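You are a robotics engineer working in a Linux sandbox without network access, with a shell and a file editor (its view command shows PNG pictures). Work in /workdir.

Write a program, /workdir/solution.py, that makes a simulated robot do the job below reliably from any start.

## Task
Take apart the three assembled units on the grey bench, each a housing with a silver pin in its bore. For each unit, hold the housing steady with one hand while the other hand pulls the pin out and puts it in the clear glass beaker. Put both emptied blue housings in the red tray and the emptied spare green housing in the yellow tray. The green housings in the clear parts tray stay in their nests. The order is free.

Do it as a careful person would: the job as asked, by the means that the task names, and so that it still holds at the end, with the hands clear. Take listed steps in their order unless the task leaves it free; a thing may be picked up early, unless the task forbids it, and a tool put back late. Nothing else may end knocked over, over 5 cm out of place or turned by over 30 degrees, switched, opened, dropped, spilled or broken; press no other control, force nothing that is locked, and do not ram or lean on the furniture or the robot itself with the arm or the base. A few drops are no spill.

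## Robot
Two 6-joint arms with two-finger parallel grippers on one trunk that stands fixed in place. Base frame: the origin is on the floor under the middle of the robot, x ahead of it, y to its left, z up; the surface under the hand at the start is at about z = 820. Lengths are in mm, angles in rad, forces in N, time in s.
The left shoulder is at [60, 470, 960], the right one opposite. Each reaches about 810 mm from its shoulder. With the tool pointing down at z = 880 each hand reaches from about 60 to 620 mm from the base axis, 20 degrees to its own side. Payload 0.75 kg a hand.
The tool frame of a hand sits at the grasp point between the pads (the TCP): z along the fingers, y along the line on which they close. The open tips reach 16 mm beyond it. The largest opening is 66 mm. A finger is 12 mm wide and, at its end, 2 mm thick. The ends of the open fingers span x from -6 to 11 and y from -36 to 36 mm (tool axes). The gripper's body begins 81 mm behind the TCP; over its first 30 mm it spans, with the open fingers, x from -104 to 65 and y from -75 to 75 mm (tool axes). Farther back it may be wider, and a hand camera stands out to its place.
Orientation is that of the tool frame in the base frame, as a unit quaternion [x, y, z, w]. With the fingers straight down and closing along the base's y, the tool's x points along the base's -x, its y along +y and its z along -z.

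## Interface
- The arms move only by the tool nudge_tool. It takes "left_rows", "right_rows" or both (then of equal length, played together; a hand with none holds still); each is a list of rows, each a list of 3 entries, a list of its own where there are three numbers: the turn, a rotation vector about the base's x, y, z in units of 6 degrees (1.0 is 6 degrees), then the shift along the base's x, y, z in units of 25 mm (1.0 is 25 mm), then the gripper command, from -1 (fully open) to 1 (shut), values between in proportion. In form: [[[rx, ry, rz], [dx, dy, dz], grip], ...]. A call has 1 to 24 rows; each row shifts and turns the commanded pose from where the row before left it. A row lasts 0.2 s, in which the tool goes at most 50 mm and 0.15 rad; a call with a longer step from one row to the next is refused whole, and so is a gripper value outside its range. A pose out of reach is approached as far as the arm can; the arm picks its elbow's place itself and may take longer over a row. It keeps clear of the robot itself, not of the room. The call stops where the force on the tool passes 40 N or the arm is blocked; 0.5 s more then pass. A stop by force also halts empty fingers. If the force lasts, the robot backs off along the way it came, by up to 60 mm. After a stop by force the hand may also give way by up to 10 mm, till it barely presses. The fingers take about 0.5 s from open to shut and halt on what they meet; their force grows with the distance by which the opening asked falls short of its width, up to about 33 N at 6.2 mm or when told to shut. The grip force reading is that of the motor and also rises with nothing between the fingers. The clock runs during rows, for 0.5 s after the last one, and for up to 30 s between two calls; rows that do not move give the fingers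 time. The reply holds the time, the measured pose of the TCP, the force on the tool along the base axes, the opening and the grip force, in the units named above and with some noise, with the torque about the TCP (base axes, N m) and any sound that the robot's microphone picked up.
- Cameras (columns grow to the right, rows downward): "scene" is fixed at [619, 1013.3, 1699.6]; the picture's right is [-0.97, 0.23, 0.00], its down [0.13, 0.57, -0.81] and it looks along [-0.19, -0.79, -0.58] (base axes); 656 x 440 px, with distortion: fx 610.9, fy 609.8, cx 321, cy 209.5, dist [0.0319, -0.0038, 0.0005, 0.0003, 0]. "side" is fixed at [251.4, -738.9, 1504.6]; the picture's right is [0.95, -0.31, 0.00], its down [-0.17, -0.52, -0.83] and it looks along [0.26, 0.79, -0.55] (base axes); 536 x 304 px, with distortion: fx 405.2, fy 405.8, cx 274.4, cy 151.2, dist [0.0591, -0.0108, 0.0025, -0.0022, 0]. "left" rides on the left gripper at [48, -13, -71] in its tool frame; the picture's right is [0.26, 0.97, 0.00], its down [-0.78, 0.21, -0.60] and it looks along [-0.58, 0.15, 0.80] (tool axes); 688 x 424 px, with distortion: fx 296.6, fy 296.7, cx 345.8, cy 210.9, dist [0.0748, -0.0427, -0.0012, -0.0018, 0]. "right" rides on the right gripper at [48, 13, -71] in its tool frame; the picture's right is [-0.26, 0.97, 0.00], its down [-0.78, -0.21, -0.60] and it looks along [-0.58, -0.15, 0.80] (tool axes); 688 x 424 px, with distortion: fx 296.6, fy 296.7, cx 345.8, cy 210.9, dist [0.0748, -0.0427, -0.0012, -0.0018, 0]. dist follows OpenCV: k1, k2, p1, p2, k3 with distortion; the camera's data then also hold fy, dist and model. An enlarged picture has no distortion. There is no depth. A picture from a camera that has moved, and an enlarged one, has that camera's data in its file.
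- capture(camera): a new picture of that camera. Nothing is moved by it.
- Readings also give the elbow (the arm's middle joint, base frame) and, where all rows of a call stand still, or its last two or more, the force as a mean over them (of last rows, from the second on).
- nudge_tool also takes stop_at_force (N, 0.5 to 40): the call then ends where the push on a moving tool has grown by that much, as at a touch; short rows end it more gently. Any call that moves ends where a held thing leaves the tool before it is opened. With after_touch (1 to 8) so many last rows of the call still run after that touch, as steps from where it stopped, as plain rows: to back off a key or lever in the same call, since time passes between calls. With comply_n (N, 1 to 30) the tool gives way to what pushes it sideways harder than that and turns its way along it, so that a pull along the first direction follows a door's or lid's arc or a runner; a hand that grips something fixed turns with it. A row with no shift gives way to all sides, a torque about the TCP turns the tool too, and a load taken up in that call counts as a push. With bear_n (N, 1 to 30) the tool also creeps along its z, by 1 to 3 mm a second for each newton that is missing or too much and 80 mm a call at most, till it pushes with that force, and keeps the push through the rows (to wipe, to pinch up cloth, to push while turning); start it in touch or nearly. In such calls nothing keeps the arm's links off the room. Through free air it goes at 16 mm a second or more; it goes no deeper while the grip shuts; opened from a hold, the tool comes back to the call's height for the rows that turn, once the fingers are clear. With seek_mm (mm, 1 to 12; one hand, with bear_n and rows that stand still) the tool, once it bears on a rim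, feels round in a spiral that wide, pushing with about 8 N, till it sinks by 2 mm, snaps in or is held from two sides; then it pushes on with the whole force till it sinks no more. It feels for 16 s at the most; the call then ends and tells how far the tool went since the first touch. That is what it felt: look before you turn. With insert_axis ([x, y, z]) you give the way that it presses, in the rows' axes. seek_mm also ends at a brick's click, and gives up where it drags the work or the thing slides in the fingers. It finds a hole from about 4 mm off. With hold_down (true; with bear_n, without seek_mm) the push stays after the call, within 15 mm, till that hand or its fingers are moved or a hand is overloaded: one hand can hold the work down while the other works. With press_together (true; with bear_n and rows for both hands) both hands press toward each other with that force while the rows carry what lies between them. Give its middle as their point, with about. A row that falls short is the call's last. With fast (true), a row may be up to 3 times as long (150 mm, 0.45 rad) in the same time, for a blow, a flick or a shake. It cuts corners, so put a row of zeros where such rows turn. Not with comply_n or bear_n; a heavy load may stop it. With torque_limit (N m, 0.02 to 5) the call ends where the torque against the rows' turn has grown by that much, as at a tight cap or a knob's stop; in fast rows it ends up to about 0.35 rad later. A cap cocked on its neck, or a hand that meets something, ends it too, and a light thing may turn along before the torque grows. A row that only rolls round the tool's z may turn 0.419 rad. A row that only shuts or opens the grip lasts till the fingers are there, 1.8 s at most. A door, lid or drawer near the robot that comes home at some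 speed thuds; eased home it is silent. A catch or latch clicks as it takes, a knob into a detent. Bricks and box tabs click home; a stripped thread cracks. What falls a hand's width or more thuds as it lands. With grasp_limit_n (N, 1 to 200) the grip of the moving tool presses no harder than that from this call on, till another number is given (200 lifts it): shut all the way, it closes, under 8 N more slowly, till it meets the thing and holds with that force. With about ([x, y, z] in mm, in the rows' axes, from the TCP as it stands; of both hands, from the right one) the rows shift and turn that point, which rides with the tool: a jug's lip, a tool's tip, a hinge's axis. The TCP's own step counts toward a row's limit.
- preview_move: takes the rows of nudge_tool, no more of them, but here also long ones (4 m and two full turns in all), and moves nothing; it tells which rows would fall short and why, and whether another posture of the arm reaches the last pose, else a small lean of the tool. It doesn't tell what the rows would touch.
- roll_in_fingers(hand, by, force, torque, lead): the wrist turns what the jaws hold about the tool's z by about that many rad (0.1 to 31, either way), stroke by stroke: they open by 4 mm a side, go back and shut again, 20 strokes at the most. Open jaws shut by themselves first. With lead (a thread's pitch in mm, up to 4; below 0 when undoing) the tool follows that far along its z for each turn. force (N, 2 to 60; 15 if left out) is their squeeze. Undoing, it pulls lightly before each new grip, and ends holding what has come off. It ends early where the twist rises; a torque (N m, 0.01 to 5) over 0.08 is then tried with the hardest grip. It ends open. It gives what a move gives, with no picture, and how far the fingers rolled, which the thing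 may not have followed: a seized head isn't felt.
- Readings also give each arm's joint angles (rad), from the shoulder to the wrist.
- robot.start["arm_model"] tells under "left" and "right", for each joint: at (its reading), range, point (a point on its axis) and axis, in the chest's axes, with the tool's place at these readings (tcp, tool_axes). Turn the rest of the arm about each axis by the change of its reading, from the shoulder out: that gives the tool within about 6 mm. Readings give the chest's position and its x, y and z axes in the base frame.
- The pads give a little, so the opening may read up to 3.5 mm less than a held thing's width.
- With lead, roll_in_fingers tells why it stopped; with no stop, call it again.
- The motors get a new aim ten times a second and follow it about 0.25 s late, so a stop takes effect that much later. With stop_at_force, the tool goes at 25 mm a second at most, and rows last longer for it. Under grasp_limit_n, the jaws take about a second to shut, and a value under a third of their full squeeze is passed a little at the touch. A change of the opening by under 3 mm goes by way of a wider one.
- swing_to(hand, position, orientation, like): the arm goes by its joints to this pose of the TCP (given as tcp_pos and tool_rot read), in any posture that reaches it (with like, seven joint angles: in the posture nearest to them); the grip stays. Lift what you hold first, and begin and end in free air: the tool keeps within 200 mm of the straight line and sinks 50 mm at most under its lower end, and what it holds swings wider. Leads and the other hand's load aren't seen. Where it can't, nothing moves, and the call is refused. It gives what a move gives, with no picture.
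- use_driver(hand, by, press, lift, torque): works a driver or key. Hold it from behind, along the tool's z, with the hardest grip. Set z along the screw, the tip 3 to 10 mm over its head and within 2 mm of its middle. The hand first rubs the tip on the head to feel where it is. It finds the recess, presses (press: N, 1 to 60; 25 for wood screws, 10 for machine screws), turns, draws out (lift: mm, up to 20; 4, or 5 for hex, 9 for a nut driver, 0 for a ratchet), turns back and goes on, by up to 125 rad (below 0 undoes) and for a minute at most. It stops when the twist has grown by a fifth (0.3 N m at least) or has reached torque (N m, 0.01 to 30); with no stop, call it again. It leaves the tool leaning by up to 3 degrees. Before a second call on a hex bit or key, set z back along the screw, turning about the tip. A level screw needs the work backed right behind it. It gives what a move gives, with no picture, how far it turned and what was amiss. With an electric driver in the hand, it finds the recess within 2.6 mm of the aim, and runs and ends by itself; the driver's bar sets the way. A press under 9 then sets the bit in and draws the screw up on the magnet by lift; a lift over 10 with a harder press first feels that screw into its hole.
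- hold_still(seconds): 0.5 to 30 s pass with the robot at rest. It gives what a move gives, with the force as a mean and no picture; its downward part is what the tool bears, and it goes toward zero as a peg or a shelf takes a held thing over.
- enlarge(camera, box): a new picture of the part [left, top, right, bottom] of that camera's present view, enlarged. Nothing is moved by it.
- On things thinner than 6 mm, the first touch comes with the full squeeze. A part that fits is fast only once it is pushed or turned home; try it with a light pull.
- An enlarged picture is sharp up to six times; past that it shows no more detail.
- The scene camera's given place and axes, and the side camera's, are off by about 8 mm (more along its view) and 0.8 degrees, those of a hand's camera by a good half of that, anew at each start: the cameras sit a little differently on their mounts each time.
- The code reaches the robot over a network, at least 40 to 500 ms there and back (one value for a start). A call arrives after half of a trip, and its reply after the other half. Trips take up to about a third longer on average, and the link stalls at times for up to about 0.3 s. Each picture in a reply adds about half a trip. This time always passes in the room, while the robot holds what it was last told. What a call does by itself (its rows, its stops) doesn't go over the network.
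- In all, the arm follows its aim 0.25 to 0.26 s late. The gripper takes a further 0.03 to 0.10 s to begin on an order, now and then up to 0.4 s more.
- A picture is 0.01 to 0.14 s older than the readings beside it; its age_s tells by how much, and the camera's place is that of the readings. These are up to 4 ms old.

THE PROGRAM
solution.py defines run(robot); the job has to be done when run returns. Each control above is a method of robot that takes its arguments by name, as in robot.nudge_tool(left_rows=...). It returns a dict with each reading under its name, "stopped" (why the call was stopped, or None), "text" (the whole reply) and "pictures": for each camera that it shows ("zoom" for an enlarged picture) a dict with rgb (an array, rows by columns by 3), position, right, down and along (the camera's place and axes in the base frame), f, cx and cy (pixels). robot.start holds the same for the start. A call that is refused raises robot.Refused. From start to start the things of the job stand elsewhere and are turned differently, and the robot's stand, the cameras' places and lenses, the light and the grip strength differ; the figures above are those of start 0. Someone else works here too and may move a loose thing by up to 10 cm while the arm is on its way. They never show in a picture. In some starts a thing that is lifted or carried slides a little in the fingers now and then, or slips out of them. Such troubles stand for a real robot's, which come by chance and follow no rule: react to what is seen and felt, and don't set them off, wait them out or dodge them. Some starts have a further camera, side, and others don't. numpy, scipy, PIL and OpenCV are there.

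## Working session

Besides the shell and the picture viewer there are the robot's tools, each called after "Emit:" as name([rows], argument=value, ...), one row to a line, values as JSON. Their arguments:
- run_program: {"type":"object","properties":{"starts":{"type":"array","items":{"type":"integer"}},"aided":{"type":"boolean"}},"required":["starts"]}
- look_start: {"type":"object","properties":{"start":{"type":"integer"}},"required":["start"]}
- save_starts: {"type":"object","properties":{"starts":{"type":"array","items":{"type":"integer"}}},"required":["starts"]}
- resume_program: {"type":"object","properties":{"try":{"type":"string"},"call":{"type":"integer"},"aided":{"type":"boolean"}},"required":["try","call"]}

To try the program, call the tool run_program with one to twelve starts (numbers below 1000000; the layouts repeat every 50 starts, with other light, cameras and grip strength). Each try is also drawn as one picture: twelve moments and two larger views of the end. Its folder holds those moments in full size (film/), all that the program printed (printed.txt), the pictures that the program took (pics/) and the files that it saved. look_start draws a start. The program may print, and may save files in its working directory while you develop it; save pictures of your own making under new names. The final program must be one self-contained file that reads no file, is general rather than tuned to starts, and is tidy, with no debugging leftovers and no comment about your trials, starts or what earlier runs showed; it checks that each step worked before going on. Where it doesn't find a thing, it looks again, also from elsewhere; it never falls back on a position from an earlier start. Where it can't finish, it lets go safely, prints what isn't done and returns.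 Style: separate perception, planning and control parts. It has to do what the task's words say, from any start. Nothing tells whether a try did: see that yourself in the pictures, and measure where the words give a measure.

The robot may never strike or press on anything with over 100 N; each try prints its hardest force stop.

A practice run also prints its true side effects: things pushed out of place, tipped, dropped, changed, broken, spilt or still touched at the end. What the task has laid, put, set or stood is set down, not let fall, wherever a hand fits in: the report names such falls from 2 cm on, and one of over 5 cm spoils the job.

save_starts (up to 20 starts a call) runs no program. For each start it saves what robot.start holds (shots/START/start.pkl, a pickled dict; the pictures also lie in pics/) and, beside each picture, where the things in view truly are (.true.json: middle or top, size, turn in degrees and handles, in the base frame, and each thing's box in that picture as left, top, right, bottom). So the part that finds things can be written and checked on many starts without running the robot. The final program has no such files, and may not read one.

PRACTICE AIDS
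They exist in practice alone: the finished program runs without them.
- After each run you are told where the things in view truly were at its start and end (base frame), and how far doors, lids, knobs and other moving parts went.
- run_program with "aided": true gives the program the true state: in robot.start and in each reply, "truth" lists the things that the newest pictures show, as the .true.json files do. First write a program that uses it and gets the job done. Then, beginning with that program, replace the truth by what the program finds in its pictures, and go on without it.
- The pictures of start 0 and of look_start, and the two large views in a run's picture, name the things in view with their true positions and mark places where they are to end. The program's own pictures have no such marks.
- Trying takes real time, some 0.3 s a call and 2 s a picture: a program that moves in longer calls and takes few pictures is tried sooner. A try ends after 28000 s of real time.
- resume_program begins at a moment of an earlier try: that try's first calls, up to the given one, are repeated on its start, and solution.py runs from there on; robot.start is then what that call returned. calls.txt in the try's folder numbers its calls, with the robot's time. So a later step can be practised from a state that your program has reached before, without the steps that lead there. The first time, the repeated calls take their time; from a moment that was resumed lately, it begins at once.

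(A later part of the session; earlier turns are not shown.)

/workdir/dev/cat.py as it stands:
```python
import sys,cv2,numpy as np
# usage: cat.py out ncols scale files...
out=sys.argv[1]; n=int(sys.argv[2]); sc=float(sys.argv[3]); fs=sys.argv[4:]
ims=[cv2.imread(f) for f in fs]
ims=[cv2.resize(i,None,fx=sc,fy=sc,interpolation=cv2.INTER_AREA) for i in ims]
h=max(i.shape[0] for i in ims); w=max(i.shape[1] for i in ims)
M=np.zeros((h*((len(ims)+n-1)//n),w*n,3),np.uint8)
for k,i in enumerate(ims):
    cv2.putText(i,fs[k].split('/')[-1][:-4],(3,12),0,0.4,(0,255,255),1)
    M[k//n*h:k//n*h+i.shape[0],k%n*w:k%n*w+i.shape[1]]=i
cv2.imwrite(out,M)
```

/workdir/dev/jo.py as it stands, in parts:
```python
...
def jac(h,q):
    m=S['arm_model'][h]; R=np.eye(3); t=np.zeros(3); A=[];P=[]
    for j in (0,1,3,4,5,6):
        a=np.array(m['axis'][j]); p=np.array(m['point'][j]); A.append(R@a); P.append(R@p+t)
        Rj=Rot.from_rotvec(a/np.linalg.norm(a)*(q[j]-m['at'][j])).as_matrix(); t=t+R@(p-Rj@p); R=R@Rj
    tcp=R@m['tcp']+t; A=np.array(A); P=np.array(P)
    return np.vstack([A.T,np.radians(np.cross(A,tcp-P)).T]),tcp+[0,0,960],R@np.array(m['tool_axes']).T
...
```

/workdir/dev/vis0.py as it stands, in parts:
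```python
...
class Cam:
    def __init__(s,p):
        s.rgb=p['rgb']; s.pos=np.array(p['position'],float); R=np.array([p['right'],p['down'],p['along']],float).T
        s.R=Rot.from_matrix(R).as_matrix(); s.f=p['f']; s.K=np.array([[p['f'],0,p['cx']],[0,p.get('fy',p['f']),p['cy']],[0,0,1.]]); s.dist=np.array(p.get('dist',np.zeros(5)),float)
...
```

```bash
cd /workdir; cp src/b_perc.py dev/old_perc.py; cp src/a_head.py dev/old_head.py
cat > src/a_head.py <<'EOF'
"""Take apart three pin-and-housing units with two arms.

One hand holds a housing by its flange while the other draws the pin and stands it in the
beaker; the emptied housing then goes to the tray for its colour. Lengths are in mm and angles
in degrees. The world frame is the robot's base frame with the bench top at z = BENCH.
"""
import functools
import itertools
from dataclasses import dataclass

import cv2
import numpy as np
from scipy import ndimage
from scipy.spatial import ConvexHull, cKDTree
from scipy.spatial.transform import Rotation

# ======================================================================================
# Dimensions and geometry
# ======================================================================================

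BENCH = 820.0
UP = np.array([0.0, 0.0, 1.0])
WORK_AREA = ((220.0, 810.0), (-400.0, 400.0))
TWO_HANDED_REACH = 640.0  # no unit stands farther ahead than this

FLANGE_LENGTH, FLANGE_WIDTH, FLANGE_HEIGHT = 58.0, 48.0, 4.7
BOSS_RADIUS = {"blue": 18.1, "green": 20.0}
BOSS_HEIGHT = {"blue": 23.0, "green": 20.0}
BORE_RADIUS = 13.8
PIN_RADIUS = 12.5
PIN_LENGTH = {"blue": 57.0, "green": 48.0}
TRAY_WIDTH, TRAY_LENGTH, TRAY_HEIGHT, TRAY_FLOOR, TRAY_TAPER = 125.0, 190.0, 35.0, 3.0, 5.5
TRAY_FOR = {"blue": "red", "green": "yellow"}
HOW_MANY = {"red": 1, "yellow": 1, "blue": 2, "green": 1}
BEAKER_RIM, BEAKER_HEIGHT, BEAKER_BORE, BEAKER_SPOUT = 34.6, 94.0, 33.0, 40.0
BEAKER_FLOOR, BEAKER_RING = 3.5, 24.0

SIDES = {"left": 1, "right": -1}
UPPER_ARM, FOREARM, WRIST_TO_TOOL = 305.9, 300.0, 200.0
FULL_OPENING = 66.0
TIPS = np.array([3.7, 0.0, 16.4])  # midway between the fingers' ends, in the tool frame
PADS = np.array([3.7, 0.0, 9.0])  # where round things are gripped


class Setback(Exception):
    """A step did not work, or cannot be done as things stand."""


def turn(vector):
    """The rotation matrix of a rotation vector."""
    return cv2.Rodrigues(np.radians(np.asarray(vector, float)))[0]


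def turn_between(start, end):
    """The rotation vector, in world axes, that takes one orientation to another."""
    return Rotation.from_matrix(end @ start.T).as_rotvec(degrees=True)


def wrap(angle, period=360.0):
    return (angle + period / 2) % period - period / 2


def bearing(vector):
    return float(np.degrees(np.arctan2(vector[1], vector[0])))


def along(heading):
    return np.array([np.cos(np.radians(heading)), np.sin(np.radians(heading)), 0.0])


def length(vector):
    return float(np.linalg.norm(vector))


@dataclass(frozen=True, eq=False)
class Pose:
    """A rigid placement: origin p, axes in the columns of R."""
    p: np.ndarray
    R: np.ndarray

    def place(self, points):
        return np.asarray(points) @ self.R.T + self.p

    def local(self, points):
        return (np.asarray(points) - self.p) @ self.R

    def __matmul__(self, other):
        return Pose(self.place(other.p), self.R @ other.R)

    def inverse(self):
        return Pose(-self.p @ self.R, self.R.T)

    def shifted(self, by):
        return Pose(self.p + by, self.R)

    def turned(self, by, pivot):
        rotation = turn(by)
        return Pose(pivot + rotation @ (self.p - pivot), rotation @ self.R)

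    def varied(self, change):
        """Turned about its origin by change[:3] and shifted by change[3:]."""
        return Pose(self.p + change[3:], turn(change[:3]) @ self.R)

    def change_to(self, other):
        return np.r_[turn_between(self.R, other.R), other.p - self.p]

    @property
    def yaw(self):
        return bearing(self.R[:, 0])


def standing(x, y, yaw=0.0, z=BENCH):
    return Pose(np.array([x, y, z], float), turn([0, 0, yaw]))


def circle(radius, z=0.0, count=28):
    angles = np.arange(count) * 2 * np.pi / count
    return np.c_[radius * np.cos(angles), radius * np.sin(angles), np.full(count, z)]


def cylinder(radius, low, high):
    return np.vstack([circle(radius * 1.003, low), circle(radius * 1.003, high)])


def rounded_rectangle(size_x, size_y, radius, z):
    corners = []
    for quarter, (sx, sy) in enumerate(((1, 1), (-1, 1), (-1, -1), (1, -1))):
        angles = np.linspace(0, np.pi / 2, 5) + quarter * np.pi / 2
        corners.append(np.c_[sx * (size_x / 2 - radius) + radius * np.cos(angles),
                             sy * (size_y / 2 - radius) + radius * np.sin(angles), np.full(5, z)])
    return np.vstack(corners)


def box(xs, ys, zs):
    return np.array(list(itertools.product(xs, ys, zs)), float)


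def solid_parts(colour):
    """The convex parts of the housing or tray of this colour, in its own frame."""
    if colour in TRAY_FOR:
        flange = [rounded_rectangle(FLANGE_LENGTH, FLANGE_WIDTH, 8, z) for z in (0, FLANGE_HEIGHT)]
        return [np.vstack(flange), cylinder(BOSS_RADIUS[colour], FLANGE_HEIGHT, BOSS_HEIGHT[colour])]
    foot = rounded_rectangle(TRAY_WIDTH - 2 * TRAY_TAPER, TRAY_LENGTH - 2 * TRAY_TAPER, 14, 0)
    rim = [rounded_rectangle(TRAY_WIDTH, TRAY_LENGTH, 12, z) for z in (TRAY_HEIGHT - 1, TRAY_HEIGHT)]
    return [np.vstack([foot] + rim)]


SOLIDS = {colour: solid_parts(colour) for colour in HOW_MANY}
PIN_SOLID = {colour: cylinder(PIN_RADIUS, 0, PIN_LENGTH[colour]) for colour in TRAY_FOR}


class Linkage:
    """An arm's kinematics. A posture is (waist, shoulder, elbow, forearm roll, pitch, tool roll),
    all zero with the arm straight up."""

    def __init__(self, shoulder):
        self.shoulder = np.asarray(shoulder, float)

    def forearm(self, posture):
        """The frame at the elbow whose z runs to the wrist."""
        waist = turn([0, 0, posture[0]])
        elbow = self.shoulder + waist @ turn([0, posture[1], 0])[:, 2] * UPPER_ARM
        return Pose(elbow, waist @ turn([0, posture[1] + posture[2], 0]))

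    def tool(self, posture):
        forearm = self.forearm(posture)
        axes = forearm.R @ turn([0, 0, posture[3]]) @ turn([0, posture[4], 0]) @ turn([0, 0, posture[5]])
        return Pose(forearm.place(FOREARM * UP) + axes[:, 2] * WRIST_TO_TOOL, axes)

    def posture(self, tool):
        """The posture with the elbow up and a positive pitch; a straight arm if out of reach."""
        wrist = tool.p - tool.R[:, 2] * WRIST_TO_TOOL - self.shoulder
        cosine = (wrist @ wrist - UPPER_ARM ** 2 - FOREARM ** 2) / (2 * UPPER_ARM * FOREARM)
        elbow = np.arccos(np.clip(cosine, -1, 1))
        shoulder = (np.arctan2(np.hypot(*wrist[:2]), wrist[2])
                    - np.arctan2(FOREARM * np.sin(elbow), UPPER_ARM + FOREARM * np.cos(elbow)))
        arm = [bearing(wrist), np.degrees(shoulder), np.degrees(elbow)]
        rest = self.forearm(arm).R.T @ tool.R
        pitch = np.degrees(np.arccos(np.clip(rest[2, 2], -1, 1)))
        return np.array(arm + [bearing(rest[:, 2]), pitch, bearing(rest[2] * [-1, 1, 1])])


def slopes(function, x):
    """A function's value and Jacobian."""
    value = function(x)
    return value, np.array([function(x + 1e-3 * step) - value for step in np.eye(len(x))]).T / 1e-3


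def robust_weights(misfit, scale):
    """Neighbouring points of an outline are not independent, so they count as 30 at most."""
    return min(1, 30 / len(misfit)) / max(1, scale / 4) ** 2 / (1 + (misfit / scale) ** 2)


def solve(residuals, spread, scales, start=None, rounds=5):
    """Robust least squares with a zero-mean Gaussian prior; residuals are in units of their noise."""
    prior = 1 / np.asarray(spread, float) ** 2
    x = np.zeros(len(prior)) if start is None else np.array(start, float)
    for scale in scales:
        for _ in range(rounds):
            misfit, jacobian = slopes(residuals, x)
            weighted = jacobian.T * robust_weights(misfit, scale)
            step = np.linalg.solve(np.diag(prior) + weighted @ jacobian, -prior * x - weighted @ misfit)
            x += step
            if np.abs(step).max() < 0.02 * scale:
                break
    return x


EOF
cat > src/b_perc.py <<'EOF'
# ======================================================================================
# Perception: pictures
# ======================================================================================

class View:
    """A white-balanced picture, its lens, and the camera model that tells where it was taken."""

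    def __init__(self, picture, camera, posture=None):
        self.camera, self.posture = camera, posture
        self.image = white_balanced(picture["rgb"])
        self.size = np.array(self.image.shape[1::-1])
        self.f = picture["f"]
        self.lens = np.array([[self.f, 0, picture["cx"]],
                              [0, picture.get("fy", self.f), picture["cy"]], [0, 0, 1.0]])
        self.distortion = np.array(picture.get("dist", np.zeros(5)), float)
        axes = np.array([picture["right"], picture["down"], picture["along"]], float).T
        self.stated = Pose(np.array(picture["position"], float), Rotation.from_matrix(axes).as_matrix())
        brightest = self.image.max(2)
        black = (brightest < 88) & (brightest - self.image.min(2) < 8 + 0.15 * brightest)
        self.robot = ndimage.binary_opening(black, np.ones((7, 7)))  # the robot is nearly black
        self.near_robot = ndimage.binary_dilation(self.robot, iterations=4)

    @property
    def pose(self):
        return self.camera.viewpoint(self, self.camera.errors)

    def pixels(self, points, pose=None):
        """Where world points appear; those behind the camera or far outside its field at -1e4."""
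        local = (pose or self.pose).local(points)
        flat = local[..., :2] / np.maximum(local[..., 2:], 1e-3)
        x, y = flat[..., 0], flat[..., 1]
        square = x * x + y * y
        k1, k2, p1, p2, k3 = self.distortion
        radial = 1 + square * (k1 + square * (k2 + square * k3))
        bent = np.stack([x * radial + 2 * p1 * x * y + p2 * (square + 2 * x * x),
                         y * radial + p1 * (square + 2 * y * y) + 2 * p2 * x * y], -1)
        return np.where(square[..., None] < 2.2, bent * np.diag(self.lens)[:2] + self.lens[:2, 2], -1e4)

    def flatten(self, pixels):
        """Pixels as undistorted coordinates on the plane one unit before the camera."""
        pixels = np.asarray(pixels, float).reshape(-1, 1, 2)
        return cv2.undistortPoints(pixels, self.lens, self.distortion).reshape(-1, 2)

    def on_level(self, pixel, z):
        """Where the ray of a pixel meets the level z."""
        pose = self.pose
        ray = pose.R @ np.r_[self.flatten(pixel)[0], 1.0]
        return pose.p + ray * (z - pose.p[2]) / min(ray[2], -1e-3)

    def scale_at(self, point):
        """Pixels per mm at a world point."""
        return self.f / max(self.pose.local(point)[2], 1.0)

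    def shows(self, pixels):
        """Which of these pixels lie in the picture and are not hidden by the robot."""
        inside = ((pixels > 1) & (pixels < self.size - 2)).all(-1)
        return inside & (sample(self.near_robot, pixels) < 0.5)


def white_balanced(rgb):
    """The picture scaled so that its grey parts, mostly the bench, are (150, 150, 150)."""
    image = np.asarray(rgb, np.float32)
    few = image[::4, ::4].reshape(-1, 3)
    high, low = few.max(1), few.min(1)
    grey = few[(high > 75) & (high < 240) & (high - low < 0.33 * high)]
    return image * (150 / np.median(grey, 0)) if len(grey) > 100 else image


def sample(picture, pixels):
    """Bilinear values of a one-channel picture; zero outside it."""
    return ndimage.map_coordinates(picture, [pixels[..., 1], pixels[..., 0]], np.float32, order=1)


def colour_score(image, colour):
    """Positive on things of this colour; it passes zero at their edge."""
    red, green, blue = np.moveaxis(image, -1, 0)
    if colour == "blue":
        return blue - 1.3 * np.maximum(red, green) - 8
    if colour == "green":
        return np.minimum(green - 1.45 * red - 12, 3 * (green - blue) + 10)
    if colour == "red":
        return red - 1.5 * np.maximum(green, blue) - 8
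    return np.minimum(red, 1.15 * green) - 1.6 * blue - 8


def edge_of(mask, score):
    """The sub-pixel points on the mask's border at which the score passes zero."""
    points = []
    for dy, dx in ((1, 0), (0, 1)):
        height, width = mask.shape[0] - dy, mask.shape[1] - dx
        first, second = score[:height, :width], score[dy:, dx:]
        y, x = np.nonzero((mask[:height, :width] != mask[dy:, dx:]) & (first * second < 0))
        share = first[y, x] / (first[y, x] - second[y, x])
        points.append(np.c_[x + dx * share, y + dy * share])
    return np.vstack(points)


def thinned(points, count):
    return points[np.linspace(0, len(points) - 1, min(count, len(points))).astype(int)]


def silhouette(points):
    """The convex outline of points in a camera's frame, on the plane one unit before it."""
    flat = points[:, :2] / np.maximum(points[:, 2:], 5.0)
    return flat[cv2.convexHull((flat * 1000).astype(np.float32), returnPoints=False).ravel()]


def outside_by(outline, points):
    """The signed distance of points from a convex outline."""
    edges = np.roll(outline, -1, 0) - outline
    normals = edges[:, ::-1] * [1, -1] / np.maximum(np.hypot(*edges.T), 1e-12)[:, None]
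    return (points @ normals.T - (normals * outline).sum(1)).max(1)


@dataclass(eq=False)
class Blob:
    middle: np.ndarray
    area: int
    edge: np.ndarray  # flattened, without the stretches that the robot or the border cuts


def find_blobs(view, colour):
    score = colour_score(view.image, colour)
    labels, _ = ndimage.label(ndimage.binary_closing(score > 0) | (score > 0))
    blobs = []
    for label, window in enumerate(ndimage.find_objects(labels), 1):
        window = tuple(slice(max(0, span.start - 2), span.stop + 2) for span in window)
        mask = labels[window] == label
        if mask.sum() < 60:
            continue
        mask = ndimage.binary_fill_holes(mask)
        corner = np.array([window[1].start, window[0].start])
        edge = edge_of(mask, score[window]) + corner
        edge = edge[view.shows(edge)]
        if len(edge) >= 24:
            blobs.append(Blob(np.argwhere(mask).mean(0)[::-1] + corner, int(mask.sum()), view.flatten(edge)))
    return blobs


class Sighting:
    """The pose at which the silhouette of some convex parts fits edge points of one view.

    Points that an occluder, a convex part given in the same frame, may explain are left out.
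    """

    def __init__(self, view, parts, edge, pose, occluder=None):
        self.view, self.parts, self.occluder, self.pose = view, parts, occluder, pose
        self.camera = view.pose
        self.edge = self.used = thinned(edge, 160)
        self.distance = length(pose.p - self.camera.p)
        self.noise = max(0.4 / view.f, 0.17 / self.distance)
        self.swell = 0.0  # blur makes a whole outline a little too wide or too narrow

    def misfit(self, pose, swell):
        relative = self.camera.inverse() @ pose
        gaps = [outside_by(silhouette(relative.place(part)), self.used) for part in self.parts]
        return np.min(gaps, 0) / self.noise - swell

    def refine(self, spread, errors, rounds=5):
        """Fit within the spread of (turn, shift), allowing for each of these errors (mm) in turn."""
        start, change = self.pose, np.zeros(7)
        for error in errors:
            if self.occluder is not None:
                outline = silhouette(self.camera.local(self.pose.place(self.occluder)))
                free = outside_by(outline, self.edge) > 3 * self.noise
                self.used = self.edge[free] if free.sum() > 12 else self.edge
            scale = max(1.5, error / self.distance / self.noise)
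            change = solve(lambda x: self.misfit(start.varied(x[1:]), x[0]), np.r_[1.0, spread],
                           [scale], change, rounds)
            self.pose, self.swell = start.varied(change[1:]), change[0]
        return self

    @property
    def agreement(self):
        """The share of the edge that lies on the outline."""
        return float(np.mean(np.abs(self.misfit(self.pose, self.swell)) < 2.5))

    @property
    def spill(self):
        """The share of the edge that lies outside the outline, which no shadow or label explains."""
        return float(np.mean(self.misfit(self.pose, self.swell) > 4))

    @property
    def coverage(self):
        """The share of the whole outline that the edge confirms."""
        outline = silhouette(self.camera.local(self.pose.place(np.vstack(self.parts))))
        offsets = self.used[np.abs(self.misfit(self.pose, self.swell)) < 2.5] - outline.mean(0)
        offsets = offsets @ np.linalg.inv(np.linalg.cholesky(np.cov(outline.T) + 1e-12 * np.eye(2))).T
        sectors = np.bincount(np.floor(np.arctan2(*offsets.T) / np.pi * 8).astype(int) % 16, minlength=16)
        return float(np.mean(sectors >= 2))

    @property
    def convincing(self):
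        return self.coverage > 0.5 and self.agreement > 0.5 and self.spill < 0.15

    def as_measurement(self):
        """(W, b) such that W @ change + b is the fit's whitened misfit for a change of the pose."""
        misfit, jacobian = slopes(lambda x: self.misfit(self.pose.varied(x[1:]), x[0]),
                                  np.r_[self.swell, np.zeros(6)])
        rows = np.c_[jacobian, misfit] * np.sqrt(robust_weights(misfit, 1.5))[:, None]
        triangle = np.linalg.qr(np.vstack([rows, np.r_[1.0, np.zeros(6), self.swell]]), "r")
        return triangle[1:7, 1:7], triangle[1:7, 7]


def fit_blob(view, blob, colour, occluder, spread, level=BENCH):
    """The best fit of an upright housing or tray to a blob, whatever its place and yaw."""
    size = 20 if colour in TRAY_FOR else 60
    x, y, _ = view.on_level(blob.middle, level + size / 2.5)
    fits = [Sighting(view, SOLIDS[colour], blob.edge, standing(x, y, yaw, level), occluder)
            .refine([1e-3, 1e-3, 90, 150, 150, 1e-3], (size, size / 5), rounds=3) for yaw in (0, 45, 90, 135)]
    best = min(fits, key=lambda fit: np.log1p(np.abs(fit.misfit(fit.pose, fit.swell)) / 3).mean())
    return best.refine([spread[0], spread[1], 90, 150, 150, spread[5]], (size / 5, size / 15, 0))


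# ---- The hand cameras' true place on the hands, from the fingers in their pictures ----

def finger_end(sign):
    """The last 35 mm of a fully open finger, in the tool frame."""
    half = FULL_OPENING / 2
    return np.vstack([box((-1.3, 8.7), sign * (half + np.array([0, 1.65])), [TIPS[2]]),
                      box((-13.2, 16.1), sign * (half + np.array([3.1, 15.9])), [TIPS[2] - 35])])


def fit_mount(views, nominal):
    """The camera's pose in the tool frame, and how well it fits, from views with open fingers.

    The fingers stay put while the background changes, so the brightest of several views shows them
    on a light ground.
    """
    view = views[0]
    score = 95 - np.max([other.image.max(2) for other in views], 0)
    labels, _ = ndimage.label(ndimage.binary_opening(score > 0, iterations=2))
    large = np.bincount(labels.ravel()) > 6000
    large[0] = False
    mask = ndimage.binary_dilation(large[labels], iterations=3) & (score > 0)
    edge = edge_of(ndimage.binary_fill_holes(mask), score)
    fingers, tips = [], []
    for sign in (-1, 1):
        end, root = view.pixels(finger_end(sign).reshape(2, 4, 3).mean(1), nominal)
        near = edge[np.linalg.norm(edge - end, axis=1) < 80]
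        if len(near) < 40:
            return nominal, 0.0
        tip = near[np.argmax(near @ (end - root))]
        tips.append((finger_end(sign)[:4].mean(0), tip))
        fingers.append((finger_end(sign),
                        view.flatten(thinned(edge[np.linalg.norm(edge - tip, axis=1) < 90], 150))))

    def tip_misfit(change):
        return np.concatenate([view.pixels(point, nominal.varied(change)) - tip for point, tip in tips]) / 4

    def misfit(change):
        camera = nominal.varied(change)
        return np.concatenate([outside_by(silhouette(camera.local(finger)), points)
                               for finger, points in fingers]) * view.f / 0.3

    spread = [0.3] * 3 + [3.5] * 3
    change = solve(tip_misfit, spread, (10,))
    change = solve(misfit, spread, (20, 6, 2), change, rounds=8)
    return nominal.varied(change), float(np.mean(np.abs(misfit(change)) < 2))


EOF
python3 dev/cat.py dev/m.png 3 0.75 runs/007_start12/pics/{003_right,017_right,021_right,022_zoom,026_zoom,041_right,045_right,046_zoom,054_zoom}.png
```

```text
(no output)
```

View /workdir/dev/m.png

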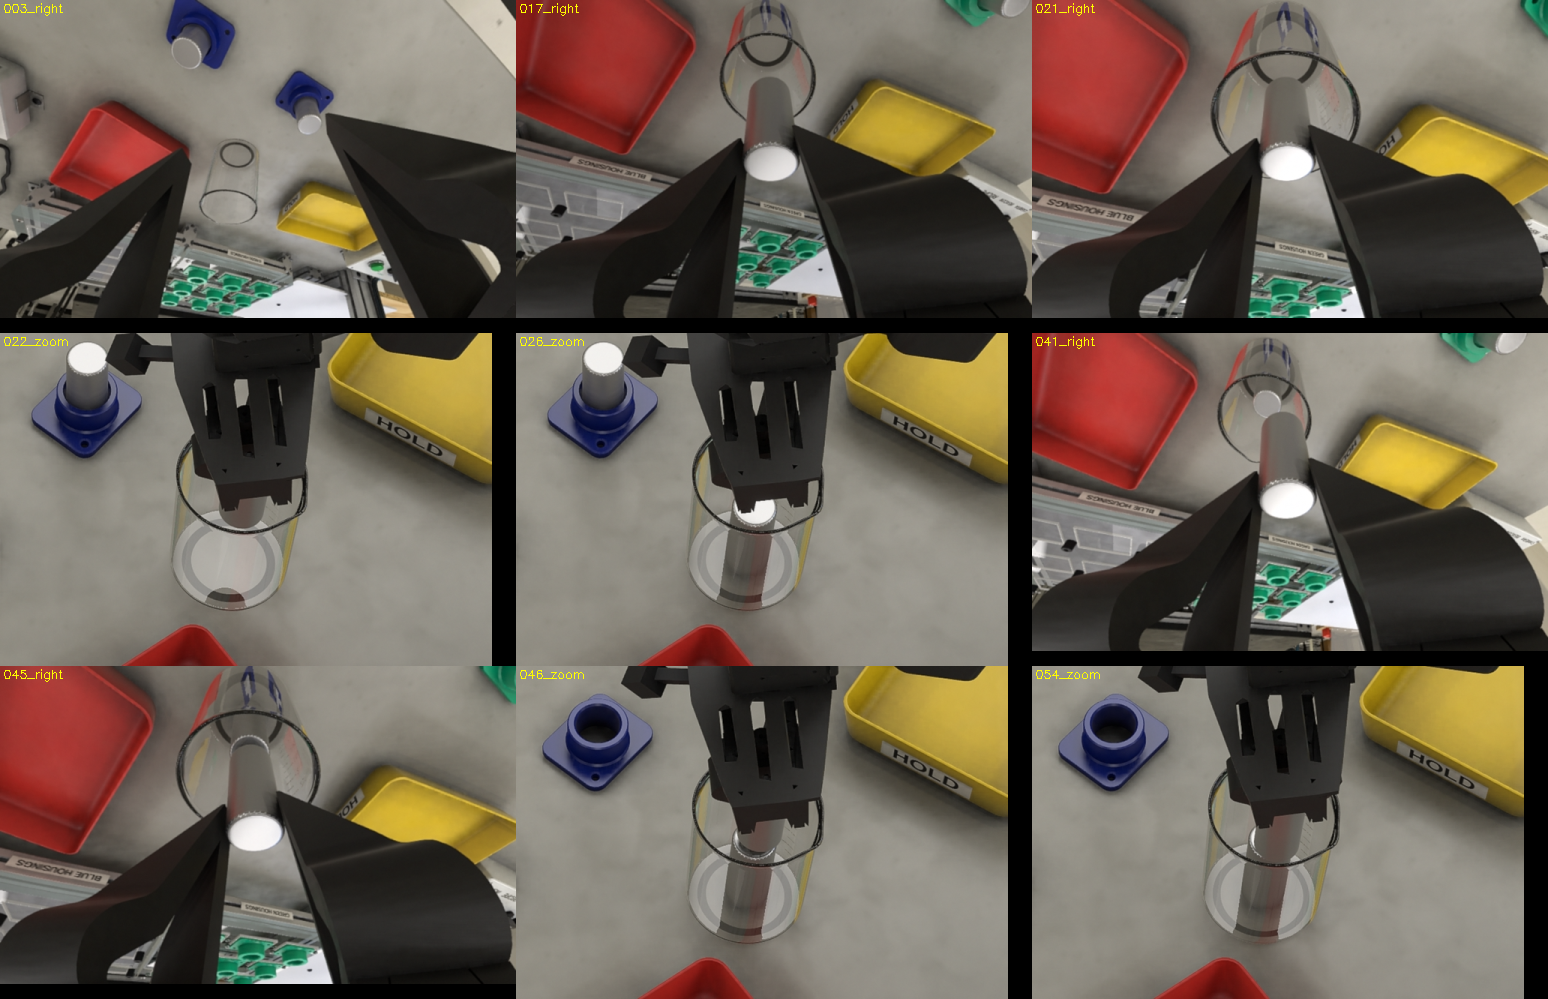

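```bash
cd /workdir
cat > src/c_glass.py <<'EOF'
# ---- The beaker: its rim shows as a thin dark ring ----

RIM = circle(BEAKER_RIM, BEAKER_HEIGHT, 72)


def ridge(inner, middle, outer):
    """How much darker a spot is than both of its neighbours, as a share of their brightness."""
    ground = np.minimum(inner, outer)
    return np.where(np.minimum(ground, middle) > 0, np.clip(1 - middle / (ground + 15), -0.1, 0.3), 0)


def rim_scores(view, xs, ys):
    """How much a beaker's rim shows round each place of a grid with 1 mm steps."""
    border = int(BEAKER_RIM) + 8
    wide = [np.arange(axis[0] - border, axis[-1] + border + 0.5) for axis in (xs, ys)]
    plane = np.stack(np.meshgrid(*wide, [BENCH + BEAKER_HEIGHT], indexing="ij"), -1)[:, :, 0]
    level = sample(view.image.mean(2) * ~view.robot, view.pixels(plane))

    def ring_point(radius, heading):
        x, y = np.round(border + radius * along(heading)[:2]).astype(int)
        return level[x:x + len(xs), y:y + len(ys)]

    return np.mean([ridge(*(ring_point(BEAKER_RIM + step, heading) for step in (-4, 0, 4)))
                    for heading in range(0, 360, 9)], 0)


def best_rim_place(views, x_range, y_range):
    """The place that the views together take for the beaker's, and the strength of their vote."""
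    xs, ys = np.arange(*x_range), np.arange(*y_range)
    slack = 1 if len(views) == 1 else 7
    votes = sum(ndimage.maximum_filter(rim_scores(view, xs, ys), slack) for view in views)
    row, column = np.unravel_index(np.argmax(ndimage.uniform_filter(votes, slack)), votes.shape)
    return standing(xs[row], ys[column]), float(votes[row, column])


def sight_rim(view, pose, spread):
    """Fit the rim to the dark line near where this pose puts it; None if there is too little."""
    on_rim = view.pixels(pose.place(RIM))
    tangent = np.roll(on_rim, -1, 0) - np.roll(on_rim, 1, 0)
    across = tangent[:, ::-1] * [1, -1] / np.maximum(np.linalg.norm(tangent, axis=1), 1e-6)[:, None]
    scale = view.scale_at(pose.place(BEAKER_HEIGHT * UP))
    steps = np.linspace(-1, 1, 41) * (2.5 * scale + 1)
    grey = ndimage.gaussian_filter(view.image.mean(2), max(0.3, 0.6 * scale)) * ~view.robot
    lines = on_rim[:, None] + steps[:, None] * across[:, None]
    inner, middle, outer = (sample(grey, lines + side * (2.2 * scale + 1) * across[:, None])
                            for side in (-1, 0, 1))
    darkest = np.argmax((np.minimum(inner, outer) - middle) * (ridge(inner, middle, outer) > 0), 1)
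    rows = np.arange(len(RIM))
    points = lines[rows, darkest]
    found = (ridge(inner, middle, outer)[rows, darkest] > 0.14) & (darkest % 40 != 0) & view.shows(points)
    if found.sum() < 22:
        return None
    return Sighting(view, [RIM], view.flatten(points[found]), pose, grain=0.35).refine(spread, (1.5, 0))


EOF
python3 - <<'EOF'
import re
s=open('src/b_perc.py').read()
s=s.replace("def __init__(self, view, parts, edge, pose, occluder=None):","def __init__(self, view, parts, edge, pose, occluder=None, grain=0.17):")
s=s.replace("self.noise = max(0.4 / view.f, 0.17 / self.distance)","self.noise = max(0.4 / view.f, grain / self.distance)")
open('src/b_perc.py','w').write(s)
EOF
cat > src/d_world.py <<'EOF'
# ======================================================================================
# Perception: the scene and the robot's own errors, estimated together
# ======================================================================================

FIXED_CAMERA_DOUBT = np.array([0.8] * 3 + [10.0] * 3)
JOINT_DOUBT = np.array([1.0, 1.0, 1.3, 3.0, 2.5, 3.0])
STAND_DOUBT = np.array([3.0] * 3)
SLACK_DOUBT = np.array([0.3] * 3 + [1.2] * 3)
ANYWHERE = np.array([0.3, 0.3, 60.0, 100.0, 100.0, 0.7])
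NUDGED = np.array([1.0, 1.0, 3.0, 3.0, 3.0, 1.2])
SHAPE_DOUBT = {"housing": np.array([0.4] * 3 + [0.3] * 3), "other": np.array([0.3] * 3 + [0.8] * 3)}


class FixedCamera:
    def __init__(self, picture):
        self.errors = np.zeros(6)
        self.overview = View(picture, self)

    @staticmethod
    def viewpoint(view, errors):
        return view.stated.varied(errors)


class Arm:
    """An arm as it truly is. Its errors are six joint offsets, a shift of its stand, and a slack
    at the tool that holds only near the present posture."""

    def __init__(self, name, shoulder):
        self.name, self.side = name, SIDES[name]
        self.linkage = Linkage(shoulder)
        self.errors = np.zeros(15)
        self.posture = None  # as read
        self.mount = None  # the camera in the tool frame
        self.opening = FULL_OPENING
        self.load = None  # points of what it holds, in the tool frame

    def pose_at(self, posture, errors=None):
        errors = self.errors if errors is None else errors
        return self.linkage.tool(posture + errors[:6]).shifted(errors[6:9]).varied(errors[9:])

    def posture_for(self, pose):
        return self.linkage.posture(pose.varied(-self.errors[9:]).shifted(-self.errors[6:9])) - self.errors[:6]

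    @property
    def pose(self):
        return self.pose_at(self.posture)

    def viewpoint(self, view, errors):
        return self.pose_at(view.posture, errors) @ self.mount


class Thing:
    """A housing or tray, named by its colour, or the beaker."""

    def __init__(self, kind, pose):
        self.kind, self.base, self.errors = kind, pose, np.zeros(6)
        self.with_pin = kind in TRAY_FOR
        self.carried = False
        self.seen_in = None

    @property
    def pose(self):
        return self.base.varied(self.errors)

    @property
    def footing(self):
        """Its pose without the estimate's tilt."""
        pose = self.pose
        return standing(*pose.p[:2], pose.yaw, pose.p[2])

    @property
    def occluder(self):
        return PIN_SOLID[self.kind] if self.with_pin else None


class Estimator:
    """A Kalman filter over the errors of cameras, arms and things."""

    def __init__(self):
        self.slots = {}
        self.covariance = np.zeros((0, 0))

    def enrol(self, owner, spread):
        self.slots[owner] = len(self.covariance) + np.arange(len(spread))
        self.covariance = np.pad(self.covariance, (0, len(spread)))
        self.loosen(owner, spread)

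    def loosen(self, owner, spread, keep=1.0):
        """Keep only a share of what is known of an owner's errors, and add this spread."""
        slot, keep = self.slots[owner], keep * np.ones(len(spread))
        owner.errors *= keep
        self.covariance[slot] *= keep[:, None]
        self.covariance[:, slot] *= keep
        self.covariance[slot, slot] += np.square(spread)

    def linked(self, view, thing):
        """The slots and errors that bear on a view of a thing, and the relative pose they give."""
        camera, split = view.camera, len(view.camera.errors)

        def relative(errors):
            return camera.viewpoint(view, errors[:split]).inverse() @ thing.base.varied(errors[split:])

        return np.r_[self.slots[camera], self.slots[thing]], np.r_[camera.errors, thing.errors], relative

    def doubt(self, view, thing):
        """The spread of a thing's turn and shift as it should appear in a view."""
        slots, errors, relative = self.linked(view, thing)
        camera, expected = view.pose, thing.pose
        _, jacobian = slopes(lambda x: expected.change_to(camera @ relative(x)), errors)
        return np.sqrt(np.diag(jacobian @ self.covariance[np.ix_(slots, slots)] @ jacobian.T))

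    def update(self, thing, sighting, gate=25.0):
        """Take a sighting in, unless it contradicts what is known."""
        slots, prior, relative = self.linked(sighting.view, thing)
        weights, offset = sighting.as_measurement()
        shape = weights * SHAPE_DOUBT["housing" if thing.kind in TRAY_FOR else "other"]
        errors = prior
        for _ in range(3):
            misfit, jacobian = slopes(
                lambda x: weights @ sighting.pose.change_to(sighting.camera @ relative(x)) + offset, errors)
            surprise = jacobian @ (errors - prior) - misfit
            cross = self.covariance[:, slots] @ jacobian.T
            trust = np.linalg.inv(jacobian @ cross[slots] + shape @ shape.T + np.eye(6))
            change = cross @ trust @ surprise
            errors = prior + change[slots]
        if surprise @ trust @ surprise > gate:
            return False
        for owner, slot in self.slots.items():
            owner.errors += change[slot]
        self.covariance -= cross @ trust @ cross.T
        thing.seen_in = sighting.view
        return True


class World:
    """What is known of the robot and of the things of the job."""

    def __init__(self, start):
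        self.estimator = Estimator()
        self.things = []
        self.cameras = {name: FixedCamera(picture) for name, picture in start["pictures"].items()
                        if name not in SIDES}
        self.arms = {name: Arm(name, np.add(start["chest position"], start["arm_model"][name]["point"][1]))
                     for name in SIDES}
        for camera in self.cameras.values():
            self.estimator.enrol(camera, FIXED_CAMERA_DOUBT)
        for arm in self.arms.values():
            self.estimator.enrol(arm, np.r_[JOINT_DOUBT, STAND_DOUBT, SLACK_DOUBT])

    def all_of(self, *kinds):
        return [thing for thing in self.things if thing.kind in kinds]

    def the(self, kind):
        if not self.all_of(kind):
            raise Setback(f"the {kind if kind == 'beaker' else kind + ' tray'} was not found")
        return self.all_of(kind)[0]

    def other(self, arm):
        return next(other for other in self.arms.values() if other is not arm)

    def add(self, kind, pose):
        thing = Thing(kind, pose)
        self.things.append(thing)
        self.estimator.enrol(thing, ANYWHERE)
        return thing

    def put(self, thing, pose, spread):
        thing.base = pose
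        self.estimator.loosen(thing, spread, keep=0.0)

    def arm_moved(self, arm, posture):
        """The slack measured in one posture fades with the distance from it."""
        if arm.posture is not None:
            change = arm.linkage.tool(arm.posture).change_to(arm.linkage.tool(posture))
            keep = np.exp(-length(change[:3]) / 60 - length(change[3:]) / 400)
            self.estimator.loosen(arm, np.r_[np.zeros(9), SLACK_DOUBT * np.sqrt(1 - keep ** 2)],
                                  np.r_[np.ones(9), np.full(6, keep)])
        arm.posture = posture

    def observe(self, view):
        """Follow the things that a view shows, also those that are new or have been moved."""
        blobs = {colour: find_blobs(view, colour) for colour in HOW_MANY}
        for colour in HOW_MANY:
            for thing in self.all_of(colour):
                if not thing.carried:
                    self.follow(view, thing, blobs[colour])
        for colour in HOW_MANY:
            for blob in sorted(blobs[colour], key=lambda blob: -blob.area):
                self.identify(view, blob, colour)
        for beaker in self.all_of("beaker"):
            self.follow_beaker(view, beaker)

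    def follow(self, view, thing, blobs):
        """Fit a thing where it is expected; the blobs that it explains are taken off the list."""
        corners = view.pose.local(thing.pose.place(np.vstack(SOLIDS[thing.kind])))
        if corners[:, 2].min() < 20:
            return
        doubt = self.estimator.doubt(view, thing)
        error = 2 * length(doubt[3:]) + 1
        own = [blob for blob in blobs if
               outside_by(silhouette(corners), view.flatten(blob.middle))[0] < error / corners[:, 2].mean()]
        if not own:
            return
        edge = np.vstack([blob.edge for blob in own])
        sighting = Sighting(view, SOLIDS[thing.kind], edge, thing.pose, thing.occluder)
        sighting.refine(2 * doubt + 0.3, (error, error / 3, 0))
        if sighting.agreement > 0.5 and sighting.coverage > 0.2 and self.estimator.update(thing, sighting):
            blobs[:] = [blob for blob in blobs if blob not in own]

    def identify(self, view, blob, colour):
        """Take an unexplained blob for a thing that has been moved, or for one not seen before."""
        place = view.on_level(blob.middle, BENCH + 10)
        is_housing = colour in TRAY_FOR
        full = FLANGE_LENGTH * FLANGE_WIDTH if is_housing else TRAY_WIDTH * TRAY_LENGTH
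        if not in_work_area(place) or not 0.1 < blob.area / view.scale_at(place) ** 2 / full < 2.6:
            return
        unseen = [thing for thing in self.all_of(colour) if thing.seen_in is not view and not thing.carried]
        thing = min(unseen, key=lambda thing: length(thing.pose.p - place), default=None)
        is_new = len(self.all_of(colour)) < HOW_MANY[colour] and not (is_housing and place[0] > TWO_HANDED_REACH)
        if thing is None or length(thing.pose.p - place) > (65 if is_new else 150):
            if not is_new:
                return
            thing = None
        occluder = thing.occluder if thing else PIN_SOLID.get(colour)
        spread = 2 * self.estimator.doubt(view, thing) + 0.5 if thing else np.array([2, 2, 0, 0, 0, 15.0])
        sighting = fit_blob(view, blob, colour, occluder, spread)
        if not sighting.convincing:
            return
        thing = thing or self.add(colour, standing(*sighting.pose.p[:2], sighting.pose.yaw))
        if abs(wrap(sighting.pose.yaw - thing.pose.yaw)) > 90:
            sighting.pose = sighting.pose @ standing(0, 0, 180, 0)
        self.accept(thing, sighting)

    def accept(self, thing, sighting):
        """Take in a trusted sighting; if it contradicts what is known, the thing has been moved."""
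        if not self.estimator.update(thing, sighting):
            self.put(thing, standing(*sighting.pose.p[:2], sighting.pose.yaw, thing.pose.p[2]), ANYWHERE)
            self.estimator.update(thing, sighting, gate=60.0)

    def follow_beaker(self, view, beaker):
        x, y, _ = beaker.pose.p
        doubt = self.estimator.doubt(view, beaker)
        spread = np.r_[2 * doubt[:2] + 0.3, 1e-3, 5, 5, 2 * doubt[5] + 0.5]
        for reach, least in ((min(30, 3 * length(doubt[3:5]) + 3), 0.05), (120, 0.13)):
            place, vote = best_rim_place([view], (x - reach, x + reach), (y - reach, y + reach))
            sighting = sight_rim(view, place, spread) if vote > least else None
            if sighting is None or sighting.agreement < 0.7:
                continue
            if sighting.convincing:
                self.accept(beaker, sighting)
            if beaker.seen_in is view or self.estimator.update(beaker, sighting):
                return

    def find_beaker(self, views):
        place, vote = best_rim_place(views, *WORK_AREA)
        if vote < 0.2:
            return
        beaker = (self.all_of("beaker") or [self.add("beaker", place)])[0]
        self.put(beaker, place, np.array([0.3, 0.3, 1e-3, 5, 5, 0.7]))
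        for view in views:
            self.follow_beaker(view, beaker)


def in_work_area(point):
    return all(low < value < high for value, (low, high) in zip(point, WORK_AREA))


EOF
cat > src/f_drive.py <<'EOF'
# ======================================================================================
# Control: single motions
# ======================================================================================

ROW_SHIFT, ROW_TURN, ROWS_PER_CALL = 25.0, 6.0, 24  # a row's units, and the most rows in a call
LONGEST_SHIFT, LONGEST_TURN = 45.0, 7.5


def half_play(posture):
    """How far a joint's aim runs ahead of it while it turns; friction grows with its load."""
    lever = UPPER_ARM * abs(np.sin(np.radians(posture[1])))
    return np.array([0.11, 0.62 + 0.0027 * lever, 0.42, 0.17, 0.25, 0.17])


class Driver:
    """Moves the arms and takes pictures, and keeps the world up to date with both."""

    def __init__(self, robot, world):
        self.robot, self.world = robot, world
        self.grip = dict.fromkeys(SIDES, -1.0)
        self.lead = {name: np.zeros(6) for name in SIDES}  # of each joint's aim over the joint
        self.read(robot.start)
        for name, arm in world.arms.items():
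            arm.mount = arm.pose.inverse() @ View(robot.start["pictures"][name], arm).stated

    def read(self, reply):
        for name, arm in self.world.arms.items():
            if name + "_tcp_pos" in reply:
                tool = Pose(np.array(reply[name + "_tcp_pos"], float),
                            Rotation.from_quat(reply[name + "_tool_rot"]).as_matrix())
                self.world.arm_moved(arm, arm.linkage.posture(tool))
                arm.opening = reply[name + "_grip_width"]
        return reply

    def send(self, arm, changes):
        """Play changes (turn, shift) of the arm's aim."""
        rows = []
        for change in changes:
            parts = int(max(length(change[:3]) / LONGEST_TURN, length(change[3:]) / LONGEST_SHIFT)) + 1
            row = [(change[:3] / parts / ROW_TURN).tolist(), (change[3:] / parts / ROW_SHIFT).tolist()]
            rows += [row + [self.grip[arm.name]]] * parts
        for first in range(0, len(rows), ROWS_PER_CALL):
            try:
                reply = self.read(self.robot.nudge_tool(**{arm.name + "_rows": rows[first:first + ROWS_PER_CALL]}))
            except self.robot.Refused as refusal:
                raise Setback(f"the {arm.name} arm refused a move: {refusal}") from refusal
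            if reply["stopped"]:
                self.lead[arm.name] = np.zeros(6)
                raise Setback(f"the {arm.name} arm was {reply['stopped']}")

    def run(self, arm, postures):
        """Pass through postures, taking up each joint's play where it changes direction."""
        start = previous = arm.posture
        lead = self.lead[arm.name]
        aims = [arm.linkage.tool(start + lead)]
        for posture in postures:
            play = half_play(posture)
            lead = np.clip(lead + 15 * (posture - previous), np.minimum(-play, lead), np.maximum(play, lead))
            aims.append(arm.linkage.tool(posture + lead))
            previous = posture
        self.send(arm, [first.change_to(second) for first, second in zip(aims, aims[1:])])
        stuck = np.abs(arm.posture - start) < np.maximum(0.15, 0.3 * np.abs(previous - start))
        self.lead[arm.name] = np.where(stuck, lead + previous - arm.posture, np.clip(lead, -play, play))

    def settle(self, arm, pose, within):
        """Close the gap that friction has left; return what remains of it at the fingertips."""
        for attempt in range(6):
            miss = length(arm.pose.place(TIPS) - pose.place(TIPS))
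            if attempt == 5 or (miss < within and length(turn_between(arm.pose.R, pose.R)) < within):
                break
            self.run(arm, straight(arm, [arm.pose, pose]))
        return miss

    def go(self, arm, poses, within=None, step=12.0):
        """Move the tool along straight lines through these poses."""
        postures = straight(arm, [arm.pose] + list(poses), step)
        if not all(allowed(posture, spare=0) for posture in postures):
            raise Setback(f"the {arm.name} arm cannot follow its path")
        self.run(arm, postures)
        if within and self.settle(arm, poses[-1], within) > within + 4:
            raise Setback(f"the {arm.name} hand did not get to its place")

    def set_opening(self, arm, opening):
        """Open or shut the fingers; return the width at which they came to rest."""
        self.grip[arm.name] = 1 - 2 * opening / FULL_OPENING
        self.send(arm, [np.zeros(6)])
        return arm.opening

    def picture(self, name):
        """A new view from a hand's camera or a fixed one."""
        picture = self.read(self.robot.capture(camera=name))["pictures"][name]
        if name in SIDES:
            return View(picture, self.world.arms[name], self.world.arms[name].posture)
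        return View(picture, self.world.cameras[name])

    def close_up(self, name, point, reach):
        """An enlarged view from a fixed camera of what lies within reach of a point."""
        camera = self.world.cameras[name]
        size = camera.overview.size
        half = size / size[1] * min(reach * camera.overview.scale_at(point), size[1] / 2)
        middle = np.clip(camera.overview.pixels(point), half, size - half)
        reply = self.robot.enlarge(camera=name, box=[int(value) for value in np.r_[middle - half, middle + half]])
        return View(self.read(reply)["pictures"]["zoom"], camera)

    def look(self, name):
        view = self.picture(name)
        self.world.observe(view)
        return view


EOF
python3 - <<'EOF'
import json
print(open('runs/008_start12/pics/022_zoom.json').read())
print(open('runs/008_start12/pics/020_scene.json').read())
print(open('runs/008_start12/pics/021_right.json').read())
EOF
```

```text
{"position": [726.5, -467.6, 1703.7], "right": [0.763, 0.6464, 0.0], "down": [0.5393, -0.6365, -0.5515], "along": [-0.3565, 0.4208, -0.8342], "f": 2396.3, "cx": 511.8, "cy": 50.9, "age_s": 0.054}
{"position": [726.5, -467.6, 1703.7], "right": [0.763, 0.6464, 0.0], "down": [0.5393, -0.6365, -0.5515], "along": [-0.3565, 0.4208, -0.8342], "f": 448.8, "cx": 321.0, "cy": 209.5, "fy": 448.1, "dist": [0.0319, -0.0038, 0.0005, 0.0003, 0], "model": "radial", "age_s": 0.028}
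{"position": [349.1, -255.5, 856.7], "right": [-0.9219, 0.2744, 0.2737], "down": [0.2934, 0.0325, 0.9554], "along": [0.2534, 0.961, -0.1105], "f": 296.6, "cx": 345.8, "cy": 210.9, "fy": 296.7, "dist": [0.0748, -0.0427, -0.0012, -0.0018, 0], "model": "radial", "age_s": 0.031}
```

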